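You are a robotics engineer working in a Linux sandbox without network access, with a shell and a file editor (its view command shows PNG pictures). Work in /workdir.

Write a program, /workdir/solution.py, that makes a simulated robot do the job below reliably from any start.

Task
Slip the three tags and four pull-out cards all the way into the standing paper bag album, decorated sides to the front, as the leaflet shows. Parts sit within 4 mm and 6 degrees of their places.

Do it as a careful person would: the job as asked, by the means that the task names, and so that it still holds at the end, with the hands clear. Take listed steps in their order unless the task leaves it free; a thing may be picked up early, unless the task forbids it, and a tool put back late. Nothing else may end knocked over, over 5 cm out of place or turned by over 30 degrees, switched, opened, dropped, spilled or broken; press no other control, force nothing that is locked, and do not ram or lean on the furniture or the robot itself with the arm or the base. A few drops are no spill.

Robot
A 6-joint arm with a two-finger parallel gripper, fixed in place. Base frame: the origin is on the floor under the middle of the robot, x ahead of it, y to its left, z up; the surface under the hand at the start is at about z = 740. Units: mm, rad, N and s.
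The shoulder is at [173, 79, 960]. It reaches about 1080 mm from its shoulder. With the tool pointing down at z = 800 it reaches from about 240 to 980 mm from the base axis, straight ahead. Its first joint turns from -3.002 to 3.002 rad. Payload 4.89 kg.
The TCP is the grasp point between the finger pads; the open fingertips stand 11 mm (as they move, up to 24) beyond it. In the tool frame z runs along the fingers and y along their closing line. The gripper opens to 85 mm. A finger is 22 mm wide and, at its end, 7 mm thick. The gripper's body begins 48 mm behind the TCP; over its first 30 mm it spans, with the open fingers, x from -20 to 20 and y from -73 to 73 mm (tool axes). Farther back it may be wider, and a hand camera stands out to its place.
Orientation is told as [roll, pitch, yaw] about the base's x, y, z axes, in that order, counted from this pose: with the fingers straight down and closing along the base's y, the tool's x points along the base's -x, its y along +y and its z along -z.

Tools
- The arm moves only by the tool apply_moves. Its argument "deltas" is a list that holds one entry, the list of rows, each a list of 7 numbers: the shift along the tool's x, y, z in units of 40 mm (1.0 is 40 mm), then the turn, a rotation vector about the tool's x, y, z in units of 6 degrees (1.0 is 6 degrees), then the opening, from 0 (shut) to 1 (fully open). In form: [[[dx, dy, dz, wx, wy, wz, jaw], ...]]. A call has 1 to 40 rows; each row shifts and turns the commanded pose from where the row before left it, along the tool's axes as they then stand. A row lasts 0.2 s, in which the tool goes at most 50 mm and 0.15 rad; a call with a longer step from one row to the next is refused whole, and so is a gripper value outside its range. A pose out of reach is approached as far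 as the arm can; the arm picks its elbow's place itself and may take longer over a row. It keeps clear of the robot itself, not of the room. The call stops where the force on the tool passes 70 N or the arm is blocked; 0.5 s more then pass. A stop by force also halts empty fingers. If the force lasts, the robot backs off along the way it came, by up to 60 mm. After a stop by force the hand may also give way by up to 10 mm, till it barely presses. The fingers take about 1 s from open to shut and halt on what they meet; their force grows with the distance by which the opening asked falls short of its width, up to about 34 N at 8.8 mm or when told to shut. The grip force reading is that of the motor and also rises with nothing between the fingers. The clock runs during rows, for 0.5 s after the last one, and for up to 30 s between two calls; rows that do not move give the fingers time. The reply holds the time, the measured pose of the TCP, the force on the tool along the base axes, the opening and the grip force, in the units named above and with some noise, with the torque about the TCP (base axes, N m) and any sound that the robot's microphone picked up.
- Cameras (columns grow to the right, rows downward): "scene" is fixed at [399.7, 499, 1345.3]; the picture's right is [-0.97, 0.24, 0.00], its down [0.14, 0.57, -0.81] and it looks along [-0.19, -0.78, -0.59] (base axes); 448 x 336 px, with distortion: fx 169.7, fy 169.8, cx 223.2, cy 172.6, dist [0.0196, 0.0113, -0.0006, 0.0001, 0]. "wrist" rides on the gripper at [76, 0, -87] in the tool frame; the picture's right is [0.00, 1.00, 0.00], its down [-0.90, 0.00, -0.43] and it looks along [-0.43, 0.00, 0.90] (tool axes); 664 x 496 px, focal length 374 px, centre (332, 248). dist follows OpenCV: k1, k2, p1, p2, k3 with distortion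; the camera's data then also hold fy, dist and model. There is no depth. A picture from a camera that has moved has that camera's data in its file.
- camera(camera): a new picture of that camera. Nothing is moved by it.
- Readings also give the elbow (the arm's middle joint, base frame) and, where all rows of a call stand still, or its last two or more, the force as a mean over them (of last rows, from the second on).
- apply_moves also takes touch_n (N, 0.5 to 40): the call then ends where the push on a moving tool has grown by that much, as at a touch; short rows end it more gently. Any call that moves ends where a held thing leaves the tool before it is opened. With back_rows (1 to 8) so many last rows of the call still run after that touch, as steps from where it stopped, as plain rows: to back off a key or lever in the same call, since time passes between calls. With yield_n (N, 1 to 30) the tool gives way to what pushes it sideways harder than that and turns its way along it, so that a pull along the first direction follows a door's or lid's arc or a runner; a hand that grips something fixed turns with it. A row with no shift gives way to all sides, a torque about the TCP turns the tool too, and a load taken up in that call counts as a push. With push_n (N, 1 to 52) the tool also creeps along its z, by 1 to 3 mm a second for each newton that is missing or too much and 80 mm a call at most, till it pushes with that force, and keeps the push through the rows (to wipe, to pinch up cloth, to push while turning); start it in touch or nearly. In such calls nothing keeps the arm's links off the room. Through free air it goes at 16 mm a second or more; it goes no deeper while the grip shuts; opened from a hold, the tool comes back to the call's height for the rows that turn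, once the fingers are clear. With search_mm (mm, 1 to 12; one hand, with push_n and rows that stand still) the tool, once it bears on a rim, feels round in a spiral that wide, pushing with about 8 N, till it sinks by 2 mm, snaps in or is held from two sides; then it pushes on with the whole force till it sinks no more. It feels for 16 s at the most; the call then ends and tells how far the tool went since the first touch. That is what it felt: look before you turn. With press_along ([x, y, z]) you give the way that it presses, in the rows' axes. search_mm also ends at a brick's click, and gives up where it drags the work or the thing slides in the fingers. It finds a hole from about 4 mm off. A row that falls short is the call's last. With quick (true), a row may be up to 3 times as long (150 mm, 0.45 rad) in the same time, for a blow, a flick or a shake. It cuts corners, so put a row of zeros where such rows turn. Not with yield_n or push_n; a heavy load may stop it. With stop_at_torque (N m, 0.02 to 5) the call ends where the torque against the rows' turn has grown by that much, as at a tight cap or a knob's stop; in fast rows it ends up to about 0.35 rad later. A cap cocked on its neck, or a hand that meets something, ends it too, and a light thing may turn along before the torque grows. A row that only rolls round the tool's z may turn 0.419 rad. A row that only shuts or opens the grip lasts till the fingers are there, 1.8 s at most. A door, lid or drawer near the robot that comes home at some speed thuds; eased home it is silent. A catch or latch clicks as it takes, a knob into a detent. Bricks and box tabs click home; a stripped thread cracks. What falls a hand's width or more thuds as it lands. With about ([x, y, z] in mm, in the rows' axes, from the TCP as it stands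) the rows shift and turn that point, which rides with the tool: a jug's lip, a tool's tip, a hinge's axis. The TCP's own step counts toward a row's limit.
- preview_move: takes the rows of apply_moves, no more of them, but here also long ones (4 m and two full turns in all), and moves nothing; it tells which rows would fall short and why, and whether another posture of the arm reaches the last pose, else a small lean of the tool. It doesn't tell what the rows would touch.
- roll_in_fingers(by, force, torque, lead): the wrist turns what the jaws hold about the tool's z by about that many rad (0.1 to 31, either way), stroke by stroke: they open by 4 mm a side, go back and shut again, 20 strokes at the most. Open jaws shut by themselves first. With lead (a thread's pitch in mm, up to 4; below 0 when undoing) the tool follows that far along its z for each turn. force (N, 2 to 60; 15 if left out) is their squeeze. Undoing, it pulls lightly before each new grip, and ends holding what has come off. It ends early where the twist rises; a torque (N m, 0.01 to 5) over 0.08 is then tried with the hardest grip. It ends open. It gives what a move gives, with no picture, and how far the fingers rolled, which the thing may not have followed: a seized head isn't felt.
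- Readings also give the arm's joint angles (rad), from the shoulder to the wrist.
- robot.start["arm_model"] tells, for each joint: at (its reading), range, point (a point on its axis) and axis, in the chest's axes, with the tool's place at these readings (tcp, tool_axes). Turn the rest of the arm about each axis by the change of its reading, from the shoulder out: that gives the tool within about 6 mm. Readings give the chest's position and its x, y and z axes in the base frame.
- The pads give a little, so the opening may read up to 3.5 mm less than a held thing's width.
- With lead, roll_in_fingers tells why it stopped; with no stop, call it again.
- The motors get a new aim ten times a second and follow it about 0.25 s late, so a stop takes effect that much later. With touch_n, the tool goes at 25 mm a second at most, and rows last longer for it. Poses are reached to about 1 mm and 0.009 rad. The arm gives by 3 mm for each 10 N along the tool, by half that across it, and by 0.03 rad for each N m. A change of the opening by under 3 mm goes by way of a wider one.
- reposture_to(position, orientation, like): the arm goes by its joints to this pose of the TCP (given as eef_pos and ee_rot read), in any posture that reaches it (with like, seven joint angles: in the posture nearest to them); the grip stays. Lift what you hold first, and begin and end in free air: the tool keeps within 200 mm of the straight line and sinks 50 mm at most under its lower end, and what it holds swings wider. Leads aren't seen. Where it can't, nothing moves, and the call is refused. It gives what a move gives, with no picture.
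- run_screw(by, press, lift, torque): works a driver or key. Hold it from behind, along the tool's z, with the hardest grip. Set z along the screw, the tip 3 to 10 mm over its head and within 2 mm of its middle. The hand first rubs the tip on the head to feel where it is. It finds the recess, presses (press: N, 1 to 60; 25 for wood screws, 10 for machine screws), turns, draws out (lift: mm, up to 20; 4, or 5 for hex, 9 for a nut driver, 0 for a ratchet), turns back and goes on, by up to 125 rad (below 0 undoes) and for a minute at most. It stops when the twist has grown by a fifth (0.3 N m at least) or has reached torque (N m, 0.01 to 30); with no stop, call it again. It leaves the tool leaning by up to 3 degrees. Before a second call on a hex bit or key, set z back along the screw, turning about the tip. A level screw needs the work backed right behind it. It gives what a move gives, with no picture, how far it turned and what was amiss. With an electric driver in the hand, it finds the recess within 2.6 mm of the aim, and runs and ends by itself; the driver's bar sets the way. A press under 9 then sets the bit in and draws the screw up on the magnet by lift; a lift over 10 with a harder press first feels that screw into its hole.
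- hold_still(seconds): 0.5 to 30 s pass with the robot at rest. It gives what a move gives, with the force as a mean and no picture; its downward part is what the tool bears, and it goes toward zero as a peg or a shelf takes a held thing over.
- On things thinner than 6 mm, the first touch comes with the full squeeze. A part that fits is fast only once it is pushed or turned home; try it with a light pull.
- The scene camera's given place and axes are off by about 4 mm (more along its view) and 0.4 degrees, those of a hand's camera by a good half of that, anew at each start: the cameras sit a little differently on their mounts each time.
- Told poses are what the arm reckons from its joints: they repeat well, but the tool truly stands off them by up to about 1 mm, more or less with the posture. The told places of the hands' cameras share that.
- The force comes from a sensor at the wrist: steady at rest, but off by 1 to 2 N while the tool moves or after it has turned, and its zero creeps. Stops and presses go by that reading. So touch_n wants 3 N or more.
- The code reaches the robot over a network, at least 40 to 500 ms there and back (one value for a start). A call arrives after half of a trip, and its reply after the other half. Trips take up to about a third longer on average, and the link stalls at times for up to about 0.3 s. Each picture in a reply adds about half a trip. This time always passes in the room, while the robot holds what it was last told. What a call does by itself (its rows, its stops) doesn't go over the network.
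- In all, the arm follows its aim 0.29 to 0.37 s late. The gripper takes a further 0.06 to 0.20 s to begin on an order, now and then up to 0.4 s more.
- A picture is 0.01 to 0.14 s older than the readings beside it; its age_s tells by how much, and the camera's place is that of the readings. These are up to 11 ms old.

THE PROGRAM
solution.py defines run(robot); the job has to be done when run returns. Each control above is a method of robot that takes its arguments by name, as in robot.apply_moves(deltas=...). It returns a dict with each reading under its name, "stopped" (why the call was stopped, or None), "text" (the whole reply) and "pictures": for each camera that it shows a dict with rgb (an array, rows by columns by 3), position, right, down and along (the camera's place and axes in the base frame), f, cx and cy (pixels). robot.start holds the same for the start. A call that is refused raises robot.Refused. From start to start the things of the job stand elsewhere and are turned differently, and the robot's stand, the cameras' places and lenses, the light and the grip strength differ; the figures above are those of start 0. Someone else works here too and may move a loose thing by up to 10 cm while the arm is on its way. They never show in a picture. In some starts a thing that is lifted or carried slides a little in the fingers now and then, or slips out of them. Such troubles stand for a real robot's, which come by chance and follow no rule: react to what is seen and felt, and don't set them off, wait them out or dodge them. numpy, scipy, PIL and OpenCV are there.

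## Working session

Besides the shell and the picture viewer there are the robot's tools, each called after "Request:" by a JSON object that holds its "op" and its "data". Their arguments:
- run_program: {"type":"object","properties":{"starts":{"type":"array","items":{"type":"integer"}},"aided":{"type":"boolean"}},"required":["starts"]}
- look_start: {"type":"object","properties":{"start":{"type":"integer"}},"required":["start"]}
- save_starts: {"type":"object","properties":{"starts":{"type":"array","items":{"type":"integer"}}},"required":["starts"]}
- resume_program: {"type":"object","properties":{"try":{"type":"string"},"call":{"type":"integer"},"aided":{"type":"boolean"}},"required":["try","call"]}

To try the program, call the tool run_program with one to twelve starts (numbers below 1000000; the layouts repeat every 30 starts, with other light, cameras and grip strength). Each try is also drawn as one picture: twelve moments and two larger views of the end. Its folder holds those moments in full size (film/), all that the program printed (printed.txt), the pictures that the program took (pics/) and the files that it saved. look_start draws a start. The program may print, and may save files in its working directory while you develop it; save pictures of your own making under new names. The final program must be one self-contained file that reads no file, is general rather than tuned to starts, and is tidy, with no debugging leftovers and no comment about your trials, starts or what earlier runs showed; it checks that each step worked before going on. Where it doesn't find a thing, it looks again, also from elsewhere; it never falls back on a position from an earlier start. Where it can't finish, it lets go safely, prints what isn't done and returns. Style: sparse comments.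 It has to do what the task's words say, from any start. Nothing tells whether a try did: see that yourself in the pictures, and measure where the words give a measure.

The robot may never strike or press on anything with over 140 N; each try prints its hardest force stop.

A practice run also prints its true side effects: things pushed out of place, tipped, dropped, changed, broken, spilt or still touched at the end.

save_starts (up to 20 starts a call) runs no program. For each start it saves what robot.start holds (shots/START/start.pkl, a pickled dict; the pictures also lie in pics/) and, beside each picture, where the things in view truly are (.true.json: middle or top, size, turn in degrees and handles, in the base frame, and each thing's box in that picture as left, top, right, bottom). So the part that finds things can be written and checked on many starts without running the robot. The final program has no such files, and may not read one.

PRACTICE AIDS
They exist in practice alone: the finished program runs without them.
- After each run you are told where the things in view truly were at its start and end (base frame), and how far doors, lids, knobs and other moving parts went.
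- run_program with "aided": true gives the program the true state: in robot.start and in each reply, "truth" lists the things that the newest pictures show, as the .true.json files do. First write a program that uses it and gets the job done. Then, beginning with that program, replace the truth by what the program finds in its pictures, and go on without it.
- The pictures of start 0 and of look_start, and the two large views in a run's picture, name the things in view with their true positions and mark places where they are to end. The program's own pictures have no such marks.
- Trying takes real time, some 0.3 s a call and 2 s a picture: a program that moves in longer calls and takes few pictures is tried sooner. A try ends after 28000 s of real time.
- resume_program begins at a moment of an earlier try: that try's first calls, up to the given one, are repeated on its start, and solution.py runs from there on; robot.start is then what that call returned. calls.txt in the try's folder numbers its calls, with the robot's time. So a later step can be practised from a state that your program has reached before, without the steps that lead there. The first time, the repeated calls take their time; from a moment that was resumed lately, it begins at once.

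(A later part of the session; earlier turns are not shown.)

```bash
cd /workdir && wc -l src/*.py && cat src/a_model.py src/b_board.py
```

```text
   96 src/a_model.py
  205 src/b_board.py
  188 src/c_things.py
  161 src/c_tray.py
   89 src/d_arm.py
  126 src/d_pinch.py
  402 src/e_job.py
 1267 total
"""Fills a zigzag paper bag album with three tags and four pull-out cards.

Frames are 4x4 matrices in mm. The board, its stands, the pages and the parts
all have x to the right, y to the back and z up, as seen from the front.
"""
from collections import namedtuple
from contextlib import suppress
from itertools import islice, product

import cv2
import numpy as np
from numpy.linalg import inv
from scipy.ndimage import gaussian_filter1d, maximum_filter1d
from scipy.optimize import least_squares, linear_sum_assignment
from scipy.spatial.transform import Rotation


def frame(x=0.0, y=0.0, z=0.0, rx=0.0, ry=0.0, rz=0.0):
    """A shift in mm and a rotation vector in degrees."""
    T = np.eye(4)
    T[:3, :3] = Rotation.from_rotvec([rx, ry, rz], degrees=True).as_matrix()
    T[:3, 3] = x, y, z
    return T


def apply(T, points):
    return np.asarray(points, float) @ T[:3, :3].T + T[:3, 3]


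def between(A, B):
    """The shift and rotation vector that lead from A to B, in A's axes."""
    T = inv(A) @ B
    return np.r_[T[:3, 3], Rotation.from_matrix(T[:3, :3]).as_rotvec(degrees=True)]


def near(A, B, mm, degrees):
    return np.all(np.linalg.norm(between(A, B).reshape(2, 3), axis=1) < (mm, degrees))


def lattice(*axes):
    return np.stack(np.meshgrid(*axes, indexing="ij"), -1).reshape(-1, len(axes)).astype(float)


# The board: a cutting mat with an inch grid, seven slotted stands and the album.
MAT_HEIGHT = 758.0
MAT_HALF = np.array([345.0, 165.0])
PITCH = 25.4
GRID = (PITCH * np.arange(-12.5, 13), PITCH * np.arange(-6, 7))
ALBUM = frame(y=55)
PAGES = [frame(x=99.53 * (i - 1.5), rz=18 * (-1) ** i) for i in range(4)]
BACK_RIM = (0, 2.6, 116)
THICKNESS = 1.6

# frame: the middle of a slot's floor. The heights above it are those of its mouth, of the wall
# behind it and of what the fingertips must stay over. berth: the gap kept in passing that wall.
Slot = namedtuple("Slot", "frame mouth wall top berth")
POCKET = Slot(frame(-19, -5.35, 32), mouth=44, wall=78, top=84, berth=2.5)
BAG = Slot(frame(z=4), mouth=106, wall=112, top=112, berth=0.7)


def stands(x, ys):
    return [Slot(frame(x, y), mouth=20, wall=20, top=20, berth=0) for y in ys]


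# A tint is the logarithm of a colour, less its mean.
KRAFT, CREAM = (0.37, 0.12, -0.49), (0.1, 0.04, -0.14)

# patch: a bit of the face in the part's own colour. corner: where its right edge ends, seen
# from the hand. grip: where the fingertips go. neck: the middle, width and heights at which
# a fallen part can be pinched by its edges. lane: the y of its way to the album.
Kind = namedtuple("Kind", "outline back patch corner grip neck lane stands slot")
TAG = Kind(
    outline=[(-16.2, 0), (-21.1, 2.1), (-23.2, 7), (-23.2, 90), (-13, 104),
             (13, 104), (23.2, 90), (23.2, 7), (21.1, 2.1), (16.2, 0)],
    back=KRAFT, patch=(0, 0, 96), corner=(22.9, 0, 5.2), grip=(0, 0, 60), neck=(0, 46.4, (72, 42, 12)),
    lane=-100, stands=stands(265, (-95, -20, 55)), slot=POCKET)
CARD = Kind(
    outline=[(-36.2, 0), (-41.1, 2.1), (-43.2, 7), (-43.2, 104), (11, 104), (11, 119), (14.2, 126.8),
             (22, 130), (31.2, 130), (39, 126.8), (42.2, 119), (42.2, 104), (43.2, 102), (43.2, 7),
             (41.1, 2.1), (36.2, 0)],
    back=CREAM, patch=(27, 0, 113), corner=(42.8, 0, 5.2), grip=(22, 0, 87), neck=(26.6, 31.2, (107.5,)),
    lane=-5, stands=stands(-275, (-105, -37, 31, 99)), slot=BAG)
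TAB_TOP = (33, 0, 130)

# The leaflet's steps.
Part = namedtuple("Part", "name kind page tint")
PARTS = [
    Part("lace tag", TAG, 0, (0.03, 0.0, -0.03)),
    Part("daisy tag", TAG, 1, (0.39, 0.23, -0.62)),
    Part("button tag", TAG, 2, (-0.49, 0.24, 0.25)),
    Part("floral card", CARD, 0, (0.78, -0.22, -0.56)),
    Part("fern card", CARD, 1, (-0.05, 0.4, -0.35)),
    Part("dotted card", CARD, 2, (-0.49, 0.01, 0.48)),
    Part("striped card", CARD, 3, (0.78, 0.21, -0.99)),
]


def sample(image, pixels):
    """Bilinear values at pixels of any shape; zero outside the picture."""
    flat = pixels.reshape(-1, 2).astype(np.float32)
    padded = np.resize(flat, (len(flat) // 1024 + 1, 1024, 2))
    values = cv2.remap(image, padded, None, cv2.INTER_LINEAR)
    values = values.reshape(-1, *image.shape[2:])[:len(flat)]
    return values.reshape(pixels.shape[:-1] + image.shape[2:])


def blur(image, sigma):
    return cv2.GaussianBlur(image, (0, 0), sigma)


def peaks(rows):
    """Place (in fractional steps) and height of the highest inner value of each row."""
    i = np.arange(len(rows))
    k = 1 + np.argmax(rows[:, 1:-1], axis=1)
    a, b, c = rows[i, k - 1], rows[i, k], rows[i, k + 1]
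    return k + np.clip(0.5 * (a - c) / np.minimum(a - 2 * b + c, -1e-9), -1, 1), b


class View:
    """A wrist picture; told is the camera's frame as the arm reckons it."""

    def __init__(self, picture, mount):
        self.rgb = np.asarray(picture["rgb"], np.float32)
        self.log = np.log(blur(self.rgb, 0.7) + 8)
        u, _, vt = np.linalg.svd(np.column_stack([picture[k] for k in ("right", "down", "along")]))
        self.told = frame(*picture["position"])
        self.told[:3, :3] = u @ vt
        self.mount = mount
        self.f = picture["f"]
        self.centre = np.array([picture["cx"], picture["cy"]]) - 0.5
        smooth = blur(self.log, 1.0)
        light = smooth.mean(axis=2)
        tint = smooth - light[..., None]
        pale = (light > np.median(light)) & (np.linalg.norm(tint, axis=2) < 0.35)
        self.cast = np.median(tint[pale], axis=0) if pale.any() else np.zeros(3)
        self.balanced = np.float32(self.rgb / np.exp(self.cast))
        chroma = np.linalg.norm(tint - self.cast, axis=2)
        self.coloured = np.float32((chroma > 0.28) & (light > 3.3))
        self.plain = np.float32((chroma < 0.16) & (light > 4.1))
        black = np.float32((chroma < 0.2) & (light < 4.1))
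        black[:int(picture["cy"])] = 0
        self.fingers = cv2.dilate(cv2.erode(black, np.ones((9, 9))), np.ones((15, 15)))

    @property
    def pose(self):
        return self.told @ self.mount

    def project(self, T, points):
        q = apply(inv(self.pose) @ T, points)
        return q[..., :2] / np.maximum(q[..., 2:], 1.0) * self.f + self.centre

    def on_plane(self, T, pixels):
        """Where the pixels' rays meet the plane z = 0 of a frame."""
        C = inv(T) @ self.pose
        rays = np.c_[(pixels - self.centre) / self.f, np.ones(len(pixels))] @ C[:3, :3].T
        return C[:2, 3] - rays[:, :2] * C[2, 3] / rays[:, 2:]

    def inside(self, pixels):
        return np.all((pixels > 2) & (pixels < np.array(self.rgb.shape[1::-1]) - 3), axis=-1)

    def hidden(self, pixels):
        return sample(self.fingers, pixels) > 0


def grid_marks(view, board, reach, lines=GRID):
    """Finds the grid line along each cell side, up to reach mm from where it is expected.

    Rows hold the pixel, the axis across the line, the line's place and pixels per mm.
    """
    step, flank = 0.25, 14
    across = step * np.arange(-int(reach / step) - flank, int(reach / step) + flank + 1)
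    light = view.log.mean(axis=2)
    marks = []
    for axis in (0, 1):
        normal, tangent = np.eye(3)[axis], np.eye(3)[1 - axis]
        sides = lattice(lines[axis], lines[1 - axis][:-1] + PITCH / 2) @ [normal, tangent]
        sides = sides[view.inside(view.project(board, sides))]
        patch = across[:, None, None] * normal + np.linspace(-9, 9, 16)[:, None] * tangent
        pixels = view.project(board, sides[:, None, None] + patch)
        if not len(sides):
            continue
        clear = sample(view.plain, pixels).mean(axis=(1, 2)) > 0.97
        sides, pixels = sides[clear], pixels[clear]
        if not len(sides):
            continue
        profile = sample(light, pixels).mean(axis=2)
        ridge = -16 * gaussian_filter1d(profile - profile.mean(axis=1, keepdims=True), 4, order=2)
        place, height = peaks(ridge[:, flank:-flank])
        i, k = np.arange(len(sides)), np.round(place).astype(int) + flank
        rise = np.sort([profile[i, k] - profile[i, k + s] for s in (-12, 12)], axis=0)
        good = (height > 0.005) & (rise[0] > 0.2 * rise[1]) & (rise[0] > 0.005) & (rise[1] < 0.35)
        a, b = pixels[:, -1, 8] - pixels[:, 0, 8], pixels[:, 0, -1] - pixels[:, 0, 0]
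        scale = np.abs(a[:, 0] * b[:, 1] - a[:, 1] * b[:, 0]) / np.linalg.norm(b, axis=1)
        found = view.project(board, sides + (across[flank] + step * place)[:, None] * normal)
        rows = np.c_[found, np.full(len(sides), axis), sides[:, axis], scale / np.ptp(across)]
        marks.append(rows[good & (rows[:, 4] > 0.45)])
    return np.concatenate(marks) if marks else np.zeros((0, 5))


def grid_errors(view, board, marks):
    """How far the marks lie from their lines, in units of their uncertainty."""
    places = view.on_plane(board, marks[:, :2])[np.arange(len(marks)), marks[:, 2].astype(int)]
    return (places - marks[:, 3]) / np.hypot(0.2, 0.2 / marks[:, 4])


def track_board(view, board, spread=(3, 3, 0.5, 0.03, 0.03, 0.3), reaches=(4, 2)):
    """Refines the board's frame from its grid; None if the grid is not where it should be."""
    spread, change = np.array(spread), np.zeros(6)
    for reach in reaches:
        marks = grid_marks(view, board @ frame(*change * spread), reach)
        if len(marks) < 16:
            return None
        fit = least_squares(
            lambda c: np.r_[grid_errors(view, board @ frame(*c * spread), marks), c],
            change, loss="soft_l1")
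        change = fit.x
    close = np.abs(fit.fun[:-6]) < 2
    if close.mean() < 0.65 or min(np.sum(close & (marks[:, 2] == axis)) for axis in (0, 1)) < 6:
        return None
    return board @ frame(*change * spread)


def calibrate(views, board):
    """Fits the camera's place on its mount together with the board's frame."""
    spread = np.array([4, 4, 6, 0.4, 0.4, 0.4, 10, 10, 10, 0.3, 0.3, 2])
    change = np.zeros(12)

    def settle(c):
        for view in views:
            view.mount = frame(*(c * spread)[:6])
        return board @ frame(*(c * spread)[6:])

    def errors(c):
        T = settle(c)
        return np.concatenate([grid_errors(v, T, m) for v, m in zip(views, marks)] + [c])

    for count, reach in [(n + 1, 10) for n in range(len(views))] + [(len(views), 4), (len(views), 2)]:
        T = settle(change)
        marks = [grid_marks(view, T, reach) for view in views[:count]]
        change = least_squares(errors, change, loss="soft_l1").x
    close = np.abs(errors(change)[:-12]) < 2
    if len(close) < 150 or close.mean() < 0.65:
        return None
    return settle(change), views[0].mount


def grid_frame(view):
    """A frame on a crossing of the mat's grid, found from the grid's spectrum."""
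    step, size = 1.5, 2048
    level = frame(z=MAT_HEIGHT)
    eye = view.pose[:3, 3]
    middle = view.on_plane(level, view.centre[None] - [0, 60])[0]
    span = step * np.arange(-300, 300)
    ground = (lattice(span, span, [0]) + [*middle, 0]).reshape(600, 600, 3)
    pixels = view.project(level, ground)
    plain = cv2.erode(view.plain, np.ones((7, 7)), borderValue=0)
    light = sample(view.log.mean(axis=2), pixels)
    ridge = np.clip(light - blur(light, 2), -0.03, 0.03) * sample(plain, pixels)
    spectrum = np.abs(np.fft.fftshift(np.fft.fft2(ridge, (size, size)))).astype(np.float32).T
    angle, pitch = lattice(np.radians(np.arange(-45, 45, 0.1)), PITCH * np.arange(0.9, 1.1, 0.002)).T
    power = [sum(sample(spectrum, size / 2 + (n * size * step / pitch)[:, None]
                        * np.c_[np.cos(angle + a), np.sin(angle + a)]) for n in (1, 2, 3, 4))
             for a in (0, np.pi / 2)]
    best = np.argmax(power[0] * power[1])
    turned = frame(*middle, MAT_HEIGHT, rz=np.degrees(angle[best]))
    phase = apply(inv(turned), ground)[..., :2] / pitch[best] % 1
    folded = [np.histogram(phase[..., a], 50, (0, 1), weights=ridge)[0] for a in (0, 1)]
    offset = (np.argmax(gaussian_filter1d(folded, 2, mode="wrap"), axis=1) + 0.5) / 50 * pitch[best]
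    crossing = eye + (apply(turned, [*offset, 0]) - eye) * PITCH / pitch[best]
    return frame(*crossing, rz=np.degrees(angle[best]))


def search_board(view):
    """The board's likeliest frame in one picture and the share of its furniture seen there."""
    crossing = grid_frame(view)
    lines = PITCH * np.arange(-18, 19)
    marks = grid_marks(view, crossing, 8, (lines, lines))
    places = view.on_plane(crossing, marks[:, :2])
    places = places[np.abs(places[np.arange(len(marks)), marks[:, 2].astype(int)] - marks[:, 3]) < 1.5]
    company = np.sum(np.linalg.norm(places[:, None] - places, axis=2) < 1.2 * PITCH, axis=1)
    places = places[company >= 6]
    if len(places) < 10:
        return None, 0.0
    places = apply(crossing, np.c_[places, np.zeros(len(places))])
    vote = view.coloured - view.plain
    furniture = [apply(ALBUM @ page, lattice(np.linspace(-45, 45, 7), [0], [8, 40, 75, 108]))
                 for page in PAGES]
    furniture += [apply(stand.frame, lattice(kind.corner[0] * np.linspace(-1, 1, 7), [-4, 4], [14]))
                  for kind in (TAG, CARD) for stand in kind.stands]
    furniture = np.concatenate(furniture)
    shifts = PITCH * lattice(np.arange(-24.5, 25), np.arange(-18, 19), [0])
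    best = (-np.inf, None)
    for quarter in range(4):
        T = crossing @ frame(rz=90 * quarter)
        score = sample(vote, view.project(T, shifts[:, None] + furniture)).sum(axis=1)
        beyond = np.abs(apply(inv(T), places)[:, :2] - shifts[:, None, :2]) > MAT_HALF
        score -= 4 * beyond.any(axis=2).sum(axis=1)
        if score.max() > best[0]:
            best = (score.max(), T @ frame(*shifts[np.argmax(score)]))
    return best[1], best[0] / len(furniture)
```

```bash
cd /workdir && cat src/c_things.py src/c_tray.py
```

```text
STEP = 0.25


def pieces(corners, length):
    """Cuts a line through the corners into short straight pieces."""
    ends = [np.linspace(a, b, 2 + int(np.linalg.norm(b - a) / length))
            for a, b in zip(corners[:-1], corners[1:])]
    return np.concatenate([np.stack([e[:-1], e[1:]], axis=1) for e in ends])


def rim(kind, length):
    """A part's outline in short pieces, clockwise as seen from the front."""
    return pieces(np.insert(kind.outline + kind.outline[:1], 1, 0, axis=1), length)


def face_points(kind, step):
    outline = np.float32(kind.outline)
    return np.array([(x, 0, z) for x, z in lattice(np.arange(-42, 43, step), np.arange(1, 130, step))
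                     if cv2.pointPolygonTest(outline, (x, z), False) > 0])


def shown_edges(view, T, edges):
    """The edges that the fingers leave in sight, and their normals in the picture."""
    ends = view.project(T, edges)
    shown = view.inside(ends).all(axis=1) & ~view.hidden(ends).any(axis=1)
    along = (ends[:, 1] - ends[:, 0])[shown]
    return edges[shown], along[:, ::-1] * [-1, 1] / np.linalg.norm(along, axis=1, keepdims=True)


def colours_across(view, T, edges, normal, half):
    """The colours across each edge, from half steps left of it to as many on its right."""
    ends = view.project(T, edges)
    line = ends[:, :1] + np.linspace(0.1, 0.9, 12)[:, None] * np.diff(ends, axis=1)
    across = STEP * np.arange(-half, half + 1)[:, None] * normal[:, None]
    return sample(view.balanced, line[:, None] + across[:, :, None]).mean(axis=2)


def contrast(view, T, edges):
    light = np.log(colours_across(view, T, *shown_edges(view, T, edges), int(3 / STEP)) + 8)
    return np.abs(light[:, 0] - light[:, -1]).sum()


def fit_edges(view, T, edges, reach, rate):
    """Moves a frame by up to reach till its edges lie on the picture's.

    rate turns the colours across the edges into votes of 0 to 1.
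    Returns the frame and the share of the edges that are seen there.
    """
    reach, count = np.array(reach, float), len(edges)
    edges, normal = shown_edges(view, T, edges)
    if len(edges) < max(5, count / 3):
        return T, 0.0
    moves = np.diag(reach)[reach > 0]
    middle = edges.mean(axis=1)
    effect = np.array([np.sum(normal * (view.project(T @ frame(*m), middle)
                                        - view.project(T @ frame(*-m), middle)), axis=1) / 2
                       for m in moves])
    half = int((np.abs(effect).sum(axis=0).max() + 8) / STEP)
    strength = rate(colours_across(view, T, edges, normal, half))

    def votes(changes):
        index = np.clip(np.rint(changes @ effect / STEP).astype(int) + half, 0, 2 * half)
        return strength[np.arange(len(edges)), index]

    counts = 2 * np.ceil(np.abs(effect).max(axis=1) / 0.8).astype(int) + 1
    tries = lattice(*[np.linspace(-1, 1, n) for n in counts])
    best = tries[np.argmax(votes(tries).mean(axis=1))]
    tries = best + lattice(*[np.linspace(-2, 2, 13) / (n - 1) for n in counts])
    best = tries[np.argmax(votes(tries).mean(axis=1))]
    return T @ frame(*best @ moves), np.mean(votes(best) > 0.4)


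def fit_album(view, album):
    """The album's frame from the tan tops of its back walls, seen from above."""
    def rate(colours):
        tan = colours[..., 0] - colours[..., 2]
        ridge = -gaussian_filter1d(tan - tan.mean(axis=1, keepdims=True), 1.1 / STEP, order=2) / STEP ** 2
        return np.maximum(ridge, 0) / (ridge.max(axis=1, keepdims=True) + 1)

    edges = [pieces(apply(page, np.add(BACK_RIM, [(-42, 0, 0), (42, 0, 0)])), 9) for page in PAGES]
    return fit_edges(view, album, np.concatenate(edges), (3, 1.3, 0, 0, 0, 0.5), rate)


def tints(colours):
    log = np.log(colours + 8)
    return log - log.mean(axis=-1, keepdims=True)


def tint_gap(colours, tint):
    """An angle that grows with the difference in hue, less so with that in saturation."""
    found = tints(colours)
    sizes = (np.sum(found ** 2, axis=-1) + 0.09) * (np.dot(tint, tint) + 0.09)
    return np.arccos(np.minimum((found @ tint + 0.09) / np.sqrt(sizes), 1))


def patch_colour(view, T, kind):
    patch = lattice(np.linspace(-7, 7, 8), [0], np.linspace(-3, 3, 4)) + kind.patch
    return np.median(sample(view.balanced, view.project(T, patch)), axis=0)


def silhouette(view, T, kind):
    """A part's outline, clockwise in the picture, each piece on the face that bounds it there."""
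    edges = rim(kind, 7)
    sight = (inv(T) @ view.pose)[:3, 3] - edges[:, 0]
    outward = np.cross(edges[:, 1] - edges[:, 0], [0, 1, 0])
    far = np.sign(np.sum(sight * outward, axis=1)) * -np.sign(sight[:, 1])
    edges[..., 1] = far[:, None] * THICKNESS / 2
    return edges if sight[0, 1] < 0 else edges[:, ::-1]


def outline_votes(colours, *inside):
    """Votes for steps that have one of these tints on their right and something else on their left."""
    slope = np.linalg.norm(gaussian_filter1d(colours, 0.8 / STEP, axis=1, order=1), axis=2) / STEP
    inner, outer = (np.roll(colours, int(shift / STEP), axis=1) for shift in (-2.5, 2.5))
    alike = np.clip(2.2 - np.min([tint_gap(inner, tint) for tint in inside], axis=0) / 0.25, 0, 1)
    tinted = np.linalg.norm(tints(inner) - tints(outer), axis=2)
    slope *= alike * (0.5 + np.minimum(tinted / 0.3, 1))
    distinct = np.minimum(np.linalg.norm(np.log((inner + 8) / (outer + 8)), axis=2) / 0.2, 1)
    return distinct * slope / (maximum_filter1d(slope, int(6 / STEP), axis=1) + 2)


def fit_part(view, holder, depth, part, reach):
    """The frame of a part that stands in a slot so deep; None if it is not there."""
    edges = silhouette(view, holder, part.kind)
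    T, seen = fit_edges(view, holder, edges[edges[..., 2].min(axis=1) > depth + 2], reach,
                        lambda colours: outline_votes(colours, part.tint))
    colour = patch_colour(view, T, part.kind)
    return T if seen > 0.55 and tint_gap(colour, part.tint) < min(0.45, tint_gap(colour, KRAFT)) else None


def fan(start, end, rows, columns):
    """The pixels of lines that set out beside start and meet at end."""
    length = np.linalg.norm(end - start)
    along = (end - start) / length
    aside = np.outer(1 - rows / length, columns)
    return start + rows[:, None, None] * along + aside[..., None] * along[::-1] * [1, -1]


def find_corner(view, T, kind):
    """The pixel where the right edge of a held part ends, against the mat."""
    corner = np.array(kind.corner)
    tip, root = view.project(T, [corner, [corner[0], 0, kind.grip[2] + 15]])
    rows = np.arange(-60, 40, STEP)
    pixels = fan(tip, root, rows, np.arange(-8, 8.1, STEP))
    image = cv2.GaussianBlur(view.balanced, (5, 3), 0.8, sigmaY=0.5)
    ground = (sample(image, pixels - [4, 0]) + sample(image, pixels + [4, 0])) / 2
    ridge = (sample(image, pixels) - ground) / (ground.mean(axis=1, keepdims=True) + 8)
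    ridge -= 0.6 * ridge.mean(axis=2, keepdims=True)
    size = np.linalg.norm(gaussian_filter1d(ridge, 1 / STEP, axis=0), axis=2)
    column = 4 + np.argmax(size[rows > 5, 4:-4].mean(axis=0))
    usual = np.median(size[rows > 5, column])
    row = np.argmin(np.cumsum(np.minimum(size[:, column] / max(0.4 * usual, 0.045), 2) - 1))
    if usual < 0.05 or not 16 < row < len(rows) - 80:
        return None
    end = ridge[row + 8:row + 56, column - 4:column + 5].mean(axis=0)
    best = np.argmax(np.linalg.norm(end, axis=1))
    column += best - 4
    rise = gaussian_filter1d(ridge[:, column] @ end[best], 1.2 / STEP, order=1)
    return pixels[row - 16 + np.argmax(rise[row - 16:row + 17]), column]


def tab_slide(view, T, tint):
    """How far a card has slid, by where the top of its tab vanishes between the pads."""
    slides = np.arange(0, 42, 0.1)
    pixels = view.project(T, TAB_TOP - lattice([0], [0], slides))
    colours = sample(view.balanced, pixels[:, None] + lattice(np.arange(-3, 4), [0]))
    chroma = np.sum(tints(colours) @ tint * (tint_gap(colours, tint) < 0.7), axis=1)
    return slides[np.argmin(np.cumsum(np.clip(chroma / np.percentile(chroma, 90) - 0.45, -0.2, 0.5)))]


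def fit_held(view, T, part):
    """The frame of a part that was gripped at T and may since have slid; a card also swings."""
    kind = part.kind
    corner = find_corner(view, T, kind)
    spread = np.array([0.2, 0.6, 12, 0.4, 0, 0])
    if kind is CARD:
        T, spread = T @ frame(z=-tab_slide(view, T, part.tint)), np.array([0.2, 0.6, 0, 0.4, 5, 0])
    if corner is None:
        return T
    pivot = frame(*kind.grip) @ frame(z=20)

    def moved(c):
        return T @ pivot @ frame(*c * spread) @ inv(pivot)

    return moved(least_squares(lambda c: np.r_[c, (view.project(moved(c), kind.corner) - corner) / (0.2, 0.5)],
                               np.zeros(6)).x)


def fit_outline(views, T, outline, inside, spread, pivot):
    """Fits a free part's frame to its outline in some pictures; also gives the share seen."""
    def moved(c):
        return T @ frame(*pivot) @ frame(*c * spread) @ inv(frame(*pivot))

    def errors(c):
        at = moved(c)
        return np.concatenate([[]] + [np.sum(normal * (view.project(at, points) - found), axis=1) / 0.4
                                      for view, points, normal, found in marks])

    def softened(c):
        scaled = errors(c) * 2 / reach
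        return np.r_[np.sign(scaled) * np.sqrt(np.log1p(scaled ** 2)) * reach / 2, c]

    change = np.zeros(6)
    for reach in (8, 5, 3, 2):
        marks, whole, at, half = [], 400, moved(change), int((reach + 4) / STEP)
        for view in views:
            sight = (inv(at) @ view.pose)[:3, 3] - pivot
            edges, normal = shown_edges(view, at, outline(view, at))
            if len(edges) and abs(sight[1]) > 0.25 * np.linalg.norm(sight):
                votes = outline_votes(colours_across(view, at, edges, normal, half), *inside)
                place, height = peaks(votes * (1 - (STEP * np.arange(-half, half + 1) / (reach + 2)) ** 2))
                points, good = edges.mean(axis=1), height > 0.35
                found = view.project(at, points) + STEP * (place - half)[:, None] * normal
                marks.append((view, points[good], normal[good], found[good]))
                whole += np.linalg.norm(points - MIDDLE, axis=1).sum()
        change = least_squares(softened, change, ftol=1e-4).x
    levers = [np.linalg.norm(point - MIDDLE) for _, points, _, _ in marks for point in points]
    return moved(change), np.dot(np.abs(errors(change)) < 2.5, levers) / whole


def fit_pinched(views, T, part):
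    """The frame of a part that was pinched at T and may since have swung; None if it is not seen."""
    x, _, heights = part.kind.neck
    pivot = frame(x, 0, heights[0] + 3)
    for view in views:
        view.fingers[:] = 0  # a grey part in the hand's shade would pass for a finger
    edges = rim(part.kind, 5) - (0, THICKNESS / 2, 0)
    edges = edges[(edges[:, 0, 2] < 55) | (edges[:, 0, 2] == edges[:, 1, 2])]
    fits = [fit_outline(views, T @ pivot @ frame(y=-1, rx=swing) @ frame(z=slide) @ inv(pivot), lambda *_: edges,
                        [part.tint, KRAFT], np.array([0.5, 0.5, 3, 4, 1, 1]), pivot[:3, 3] - (0, 0, slide))
            for swing, slide in lattice(range(-9, 15, 3), range(-15, 6, 3))]
    T, seen = max(fits, key=lambda fit: fit[1] * sum(contrast(view, fit[0], edges) for view in views))
    return T if seen > 0.5 else None


def box(T, x, y, z):
    """The map from the cube of corners ±1 to a box with these ranges in a frame."""
    low, high = np.transpose([x, y, z])
    return T @ frame(*(low + high) / 2) @ np.diag([*(high - low) / 2, 1])


def cover(view, board, boxes):
    """Where in a picture some boxes on the board are."""
    mask = np.zeros(view.rgb.shape[:2], np.float32)
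    for B in boxes:
        corners = view.project(board @ B, lattice(*[(-1, 1)] * 3))
        cv2.fillConvexPoly(mask, cv2.convexHull(np.rint(corners).astype(np.int32)), 1)
    return mask


def stray_votes(view, board, furniture):
    """1 where a picture shows something stray, -1 on bare ground, 0 on known things."""
    known = cv2.dilate(cover(view, board, furniture), np.ones((7, 7))) + view.fingers > 0
    mat = cv2.erode(cover(view, board, [BOARD_BOX]), np.ones((15, 15))) > 0
    light = view.log.mean(axis=2)
    warmth = blur(view.log[..., 0] - view.log[..., 2], 1.0)
    pale = mat & (light > np.percentile(light[mat], 70) + 0.2)
    pale |= mat & (warmth > np.median(warmth[mat & ~known]) + 0.11)
    return blur(np.float32(np.where(pale | (view.coloured > 0), 1, np.where(mat, -1, -0.1)) * ~known), 1.0)


def stray_frames(views, board, furniture, kind):
    """Frames in which a part of this kind covers the most that is stray in the pictures."""
    votes = [stray_votes(view, board, furniture) for view in views]
    face = face_points(kind, 6)
    middle = face.mean(axis=0)

    def frames(guesses):
        """A guess holds the middle's x and y, the lowest point's z, the slope and the turn."""
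        turn = Rotation.from_rotvec(guesses[:, 3:] * (1, 1, 0)) * Rotation.from_rotvec(guesses[:, 3:] * (0, 0, 1))
        T = np.tile(np.eye(4), (len(guesses), 1, 1))
        T[:, :3, :3] = turn.as_matrix() @ frame(rx=-90)[:3, :3]
        T[:, :3, 3] = guesses[:, :3] - T[:, :3, :3] @ middle
        T[:, 2, 3] = guesses[:, 2] - (T[:, 2, :3] @ face.T).min(axis=1)
        return board @ T

    def score(guesses):
        T = frames(guesses)
        points = face @ T[:, :3, :3].transpose(0, 2, 1) + T[:, None, :3, 3]
        total = 0
        for view, vote in zip(views, votes):
            sight = points.mean(axis=1) - view.pose[:3, 3]
            size = np.abs(np.sum(sight * T[:, :3, 1], axis=1)) / np.linalg.norm(sight, axis=1) ** 3
            total += size * (sample(vote, view.project(np.eye(4), points)).mean(axis=1) - 0.05)
        return total

    spots = lattice(np.arange(-370, 400, 8), np.arange(-250, 200, 8), (0, 20, 40))
    weight = np.mean([sample(vote, view.project(board, spots)) for view, vote in zip(views, votes)], axis=0)
    weight = np.maximum(weight, 1e-3) ** 3
    rng = np.random.default_rng(0)
    guesses = np.c_[rng.choice(spots, 3000, p=weight / weight.sum()) * (1, 1, 0),
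                    rng.normal(0, 0.6, (3000, 2)), rng.uniform(-np.pi, np.pi, 3000)]
    for keep, size in zip(np.geomspace(80, 16, 30).astype(int), np.geomspace(1, 0.05, 30)):
        guesses = guesses[np.argsort(-score(guesses))[:keep]]
        steps = rng.normal(0, size, (keep, 24, 6)) * (9, 9, 3, 0.25, 0.25, 0.3) * np.linspace(0, 1, 24)[:, None]
        tries = guesses[:, None] + steps
        tries[..., 2] = tries[..., 2].clip(-18, 22)
        guesses = tries[np.arange(keep), score(tries.reshape(-1, 6)).reshape(keep, -1).argmax(axis=1)]
    return frames(guesses)


def find_stray(views, board, furniture, part):
    """The frame of a part that has fallen; None if the pictures do not show it."""
    middle = frame(z=52)
    starts = []
    for T in stray_frames(views, board, furniture, part.kind):
        for flip in (frame(), frame(rx=180), frame(ry=180), frame(rz=180)):
            start = T @ middle @ flip @ inv(middle)
            if not any(near(start, other, 5, 5) for other in starts):
                starts.append(start)
    best = (0.56, None)
    eye = np.mean([view.pose[:3, 3] for view in views], axis=0)
    for start in starts:
        side = np.sign(apply(inv(start), eye)[1])
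        tint, other = (part.kind.back, part.tint)[::int(side)]
        facing = [view for view in views if side * (inv(start) @ view.pose)[1, 3] > 0]
        T, seen = fit_outline(facing, start, lambda view, T: silhouette(view, T, part.kind),
                              (tint, part.tint), np.full(6, 5.0), middle[:3, 3])
        colours = np.array([patch_colour(view, T @ frame(z=-z), part.kind) for view in facing for z in (40, 60, 80)])
        gaps = tint_gap(colours, tint), tint_gap(colours, other)
        seen += 0.2 * np.tanh(np.sum(np.sign(gaps[1] - gaps[0]) * (np.minimum(*gaps) < 0.3)) / 4) - 0.2
        if DEBUG: print('   ', round(seen, 2), between(board, T @ middle))
        if seen > best[0]:
            best = (seen, T)
    return best[1]
DEBUG = False


BOARD_BOX = box(frame(), *np.outer(MAT_HALF, (-1, 1)), (-18, 0))


def furniture_boxes(album, standing):
    """Boxes round all that is on or by the board; standing lists the parts' kinds and frames."""
    boxes = [box(frame(0, 185, -18, rx=55), (-230, 230), (0, 340), (-60, 0)),
             box(frame(), (-650, -390), (-180, 180), (-18, -8))]
    for page in PAGES:
        boxes += [box(album @ page, (-53, 53), (-3.5, 3.5), (0, 116)),
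                  box(album @ page, (-25, 25), (-14.5, 14.5), (0, 16))]
    boxes += [box(album @ page, (-48, 10), (-8.5, 0), (28, 76)) for page in PAGES[:3]]
    for kind in (TAG, CARD):
        half = kind.corner[0] + 7
        boxes += [box(stand.frame, (-half, half), (-9, 9), (0, 20)) for stand in kind.stands]
    for kind, T in standing:
        boxes.append(box(T, (-kind.corner[0] - 1, kind.corner[0] + 1), (-2.5, 2.5), (0, 104)))
        if kind is CARD:
            boxes.append(box(T, (10, 43), (-2.5, 2.5), (104, 130)))
    return boxes
```

```bash
cd /workdir && cat src/d_arm.py src/d_pinch.py
```

```text
class Trouble(Exception):
    """The job cannot go on."""


def heading(T):
    return np.degrees(np.arctan2(-T[0, 1], T[1, 1]))


def way(A, B, stride):
    """Tool poses on a straight line from A to B that never turn the wrist through its stop."""
    turn, shift = heading(B) - heading(A), B[:3, 3] - A[:3, 3]
    rest = between(frame(rz=turn) @ A, B)[3:]
    count = int(max(np.linalg.norm(shift) / stride, (abs(turn) + np.linalg.norm(rest)) / 8)) + 1
    poses = []
    for t in np.arange(1, count + 1) / count:
        poses.append(frame(rz=t * turn) @ A @ frame(0, 0, 0, *t * rest))
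        poses[-1][:3, 3] = A[:3, 3] + t * shift
    return poses


class Arm:
    """Straight moves of the tool; pose is where the tool is taken to be."""

    def __init__(self, robot):
        self.robot, self.reading = robot, robot.start
        self.pose = self.measured()
        self.opening = min(robot.start["opening"], WIDEST)
        self.gripping = False
        self.mount = np.eye(4)
        self.lens, self.looks = np.eye(4), 0

    def measured(self):
        T = frame(*self.reading["eef_pos"])
        T[:3, :3] = Rotation.from_euler("xyz", self.reading["ee_rot"]).as_matrix()
        return T @ frame(ry=180)

    def look(self):
        """Takes a picture, whose camera frame also tells the tool's pose best."""
        view = View(self.robot.camera(camera="wrist")["pictures"]["wrist"], self.mount)
        self.looks += 1
        self.lens = self.lens @ frame(*between(self.measured() @ self.lens, view.told) / self.looks)
        self.pose = view.told @ inv(self.lens)
        return view

    def send(self, steps, **options):
        """Runs the rows; False if they were stopped."""
        rows = [[*map(float, s / [40, 40, 40, 6, 6, 6]), self.opening / WIDEST] for s in steps]
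        for first in range(0, len(rows), 40):
            self.reading = self.robot.apply_moves(deltas=[rows[first:first + 40]], **options)
            if self.reading["stopped"]:
                self.pose[:3, 3] = self.reading["eef_pos"]
                if "left the tool" in self.reading["stopped"]:
                    self.gripping = False
                return False
        return True

    def move(self, *legs, **options):
        """Goes through legs of (pose, mm per row); False if it did not get to the end."""
        path = [self.pose]
        for goal, stride in legs:
            path += way(path[-1], goal, stride)
        self.pose = path[-1].copy()
        done = self.send([between(a, b) for a, b in zip(path, path[1:] + path[-1:])], **options)
        if not near(self.measured(), self.pose, 6, 2):
            self.pose = self.measured()
            return False
        return done

    def travel(self, *goals):
        """A free move; only the loss of a held part may cut it short."""
        gripping = self.gripping
        if not self.move(*[(goal, 40) for goal in goals]) and gripping == self.gripping:
            raise Trouble("the arm did not get where it was sent")

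    def grip(self, width):
        """Shuts fully on a part's faces, gently on its edges."""
        self.opening, self.gripping = max(0.0, width - 4.5), True
        self.send(np.zeros((2, 6)))

    def release(self, opening, wait=True):
        self.opening, self.gripping = opening, False
        if wait:
            self.send(np.zeros((2, 6)))

    @property
    def holding(self):
        return self.gripping and self.reading["opening"] > (self.opening + 1.3 if self.opening else 0.7)


def hand(x, y, z, turn=0.0, tip=0.0, lean=0.0):
    """A tool pose with the fingers down and, unless turned, the camera on the right."""
    return frame(x, y, z, tip, lean) @ frame(rz=turn) @ frame(rx=180)


def fingertip(opening):
    """How far the fingertips stand beyond the TCP."""
    return np.sqrt(57.5 ** 2 - (opening / 2 - 5.5) ** 2) - 33.2


def hand_points(opening):
    """Points that fill the fingers, the gripper, its camera and the wrist."""
    half, tip = opening / 2, fingertip(opening)
    blocks = [((-11, 11), (half, half + 8), (tip - 18, tip)),
              ((-13, 13), (half, half + 20), (-25, tip - 18)),
              ((-22, 22), (0, max(62, half + 32)), (-80, -25)),
              ((-42, 42), (0, 42), (-200, -80)),
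              ((42, 102), (0, 28), (-120, -70))]
    points = np.concatenate([lattice(*[np.linspace(a, b, 2 + int((b - a) / 7)) for a, b in block])
                             for block in blocks])
    return np.r_[points, points * (1, -1, 1)]


def collides(points, furniture):
    points = points[points[:, 2] < 270]
    return np.any(points[:, 2] < -18) or any(np.any(np.abs(apply(inv(B), points)).max(axis=1) < 1)
                                             for B in furniture + [BOARD_BOX])


def upper_side(T):
    return T[:3, 1] * np.sign(T[2, 1])


def handy(tool):
    """Whether the wrist can take this pose close over the board and keep off the table."""
    tilt = np.degrees(np.arccos(-tool[2, 2].clip(-1, 1)))
    return -150 < heading(frame(rz=-90) @ tool) < 120 and tilt < (69 if tool[0, 2] < -8 * abs(tool[1, 2]) else 40)


def edge_pinches(kind, T):
    face = 180 * (T[2, 1] > 0)
    level = np.clip(-np.degrees(np.arctan(T[2, 0] / T[2, 1])), -25, 25)
    x, width, heights = kind.neck
    for height, slant, turn, roll in lattice(heights, (SLANT, 40, 55, 70, 82, 98, 110, 122), (-90, 90),
                                             (level, 0) if abs(level) > 6 else [level]):
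        span, drop = np.abs(apply(frame(rz=roll * (abs(roll) > 6)), (width, 0, 0)))[:2]
        neck = T @ frame(x, 0, height, rz=face + roll) @ frame(y=drop / 2)
        corner = hand(0, 0, 3 if slant > 90 else min(11, 4 * np.tan(np.radians(slant))), turn, slant)
        tool = neck @ corner @ frame(-11 * np.sign(corner[1, 0]), 0, -fingertip(width))
        hangs = (height, slant, turn) == (heights[0], SLANT, -90) and abs(roll) <= 6
        cost = 4 * abs(tool[2, 1]) + abs(roll) / 40 + abs(abs(slant - 90) - 24) / 100 - hangs
        yield Pinch(cost, tool, -neck[:3, 1], span, hangs and not face)


def face_pinches(kind, T):
    down = -T[2, :3] * (1, 0, 1)
    down /= np.linalg.norm(down)
    for a, b in rim(kind, 12):
        if np.cross(b - a, [0, 1, 0]) @ down < -0.6 * np.linalg.norm(b - a):
            for turn in (0, 180):
                tool = T @ hand(*(a + b) / 2 + (7 - FINGERTIP) * down, turn,
                                lean=np.degrees(np.arctan2(-down[0], -down[2])))
                lever = np.linalg.norm(np.cross((a + b) / 2 - MIDDLE, down))
                yield Pinch(0.7 + lever / 200, tool, -tool[:3, 2], THICKNESS, False)


def free_pinches(kind, T, furniture):
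    """The ways to pinch a fallen part that touch nothing else, the best first."""
    for pinch in sorted([*edge_pinches(kind, T), *face_pinches(kind, T)], key=lambda pinch: pinch.cost):
        if handy(pinch.tool):
            points = apply(pinch.tool, hand_points(pinch.width + PINCH_GAP))
            if not collides(points + 4 * pinch.off, furniture):
                yield pinch


def room(point, furniture):
    return min(np.linalg.norm(apply(B, apply(inv(B), point).clip(-1, 1)) - point) for B in furniture)


def nudges(kind, T, furniture):
    """Spots on a fallen part's edge with the shifts that would free it, the best first.

    A part that stands is drawn over by its top; else it is pushed, and turns as it goes.
    """
    side, middle, edges = upper_side(T), apply(T, MIDDLE), apply(T, rim(kind, 12))
    neck = apply(T, (kind.neck[0], 0, np.mean(kind.neck[2])))
    rated = []
    for a, b in edges:
        spot, inward = (a + b) / 2, np.cross(T[:3, 1], b - a) / np.linalg.norm(b - a)
        if side[2] < 0.25 and inward[2] < -0.8:
            rated.append((100 + room(spot, furniture), spot, NUDGE * side * (1, 1, 0), True))
        for angle in (-20, 0, 20) if abs(inward[2]) < 0.5 else ():
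            shift, lever = NUDGE * apply(frame(rz=angle), inward * (1, 1, 0)), (spot - middle) * (1, 1, 0)
            turn = np.degrees(np.cross(lever, shift)[2] / (lever @ lever + 36 ** 2))
            moved = frame(*spot + shift, rz=turn) @ frame(*-spot)
            if np.all(np.abs(apply(moved, middle)[:2]) < MAT_HALF - 25):
                jams = collides(apply(moved, edges[:, 0] + 4 * side + (0, 0, 4)), furniture)
                rated.append((room(apply(moved, neck), furniture) - 20 * jams, spot, shift, False))
    return [entry[1:] for entry in sorted(rated, key=lambda entry: -entry[0])]


def free_nudges(kind, T, furniture):
    """Poses of the shut hand from which it can make such a shift and touch nothing else."""
    points, floor = hand_points(0), apply(T, rim(kind, 12))[..., 2].min()
    for spot, shift, on_top in nudges(kind, T, furniture):
        along = shift / np.linalg.norm(shift)
        depth = 0 if on_top else min(15, spot[2] - floor)
        for tip, turn in product((0, 18, -18, 35, -35), (0, 90, -90, 180)):
            tool = hand(0, 0, 0, turn + np.degrees(np.arctan2(along[1], along[0])), tip)
            reach = apply(tool, points)
            foot = reach[reach[:, 2] < reach[:, 2].min() + 0.5].mean(axis=0)
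            gap = 0 if on_top else 3 + max((reach[reach[:, 2] < foot[2] + depth + 3] - foot) @ along)
            tool[:3, 3] = spot - gap * along - (0, 0, depth) - foot
            if handy(tool) and not any(collides(apply(tool, points) + (0, 0, 3) + t * shift, furniture)
                                       for t in np.linspace(0, 1, 5)):
                yield tool, shift
                break


# off: the way back from the part. ready: whether the part can go into the album from this hold.
Pinch = namedtuple("Pinch", "cost tool off width ready")
MIDDLE = np.array([0, 0, 52.0])
SLANT, PINCH_GAP, NUDGE = 25.0, 11.0, 55.0
RESTING = frame(-130, -80, 1, rz=-90) @ frame(rx=-90)
```

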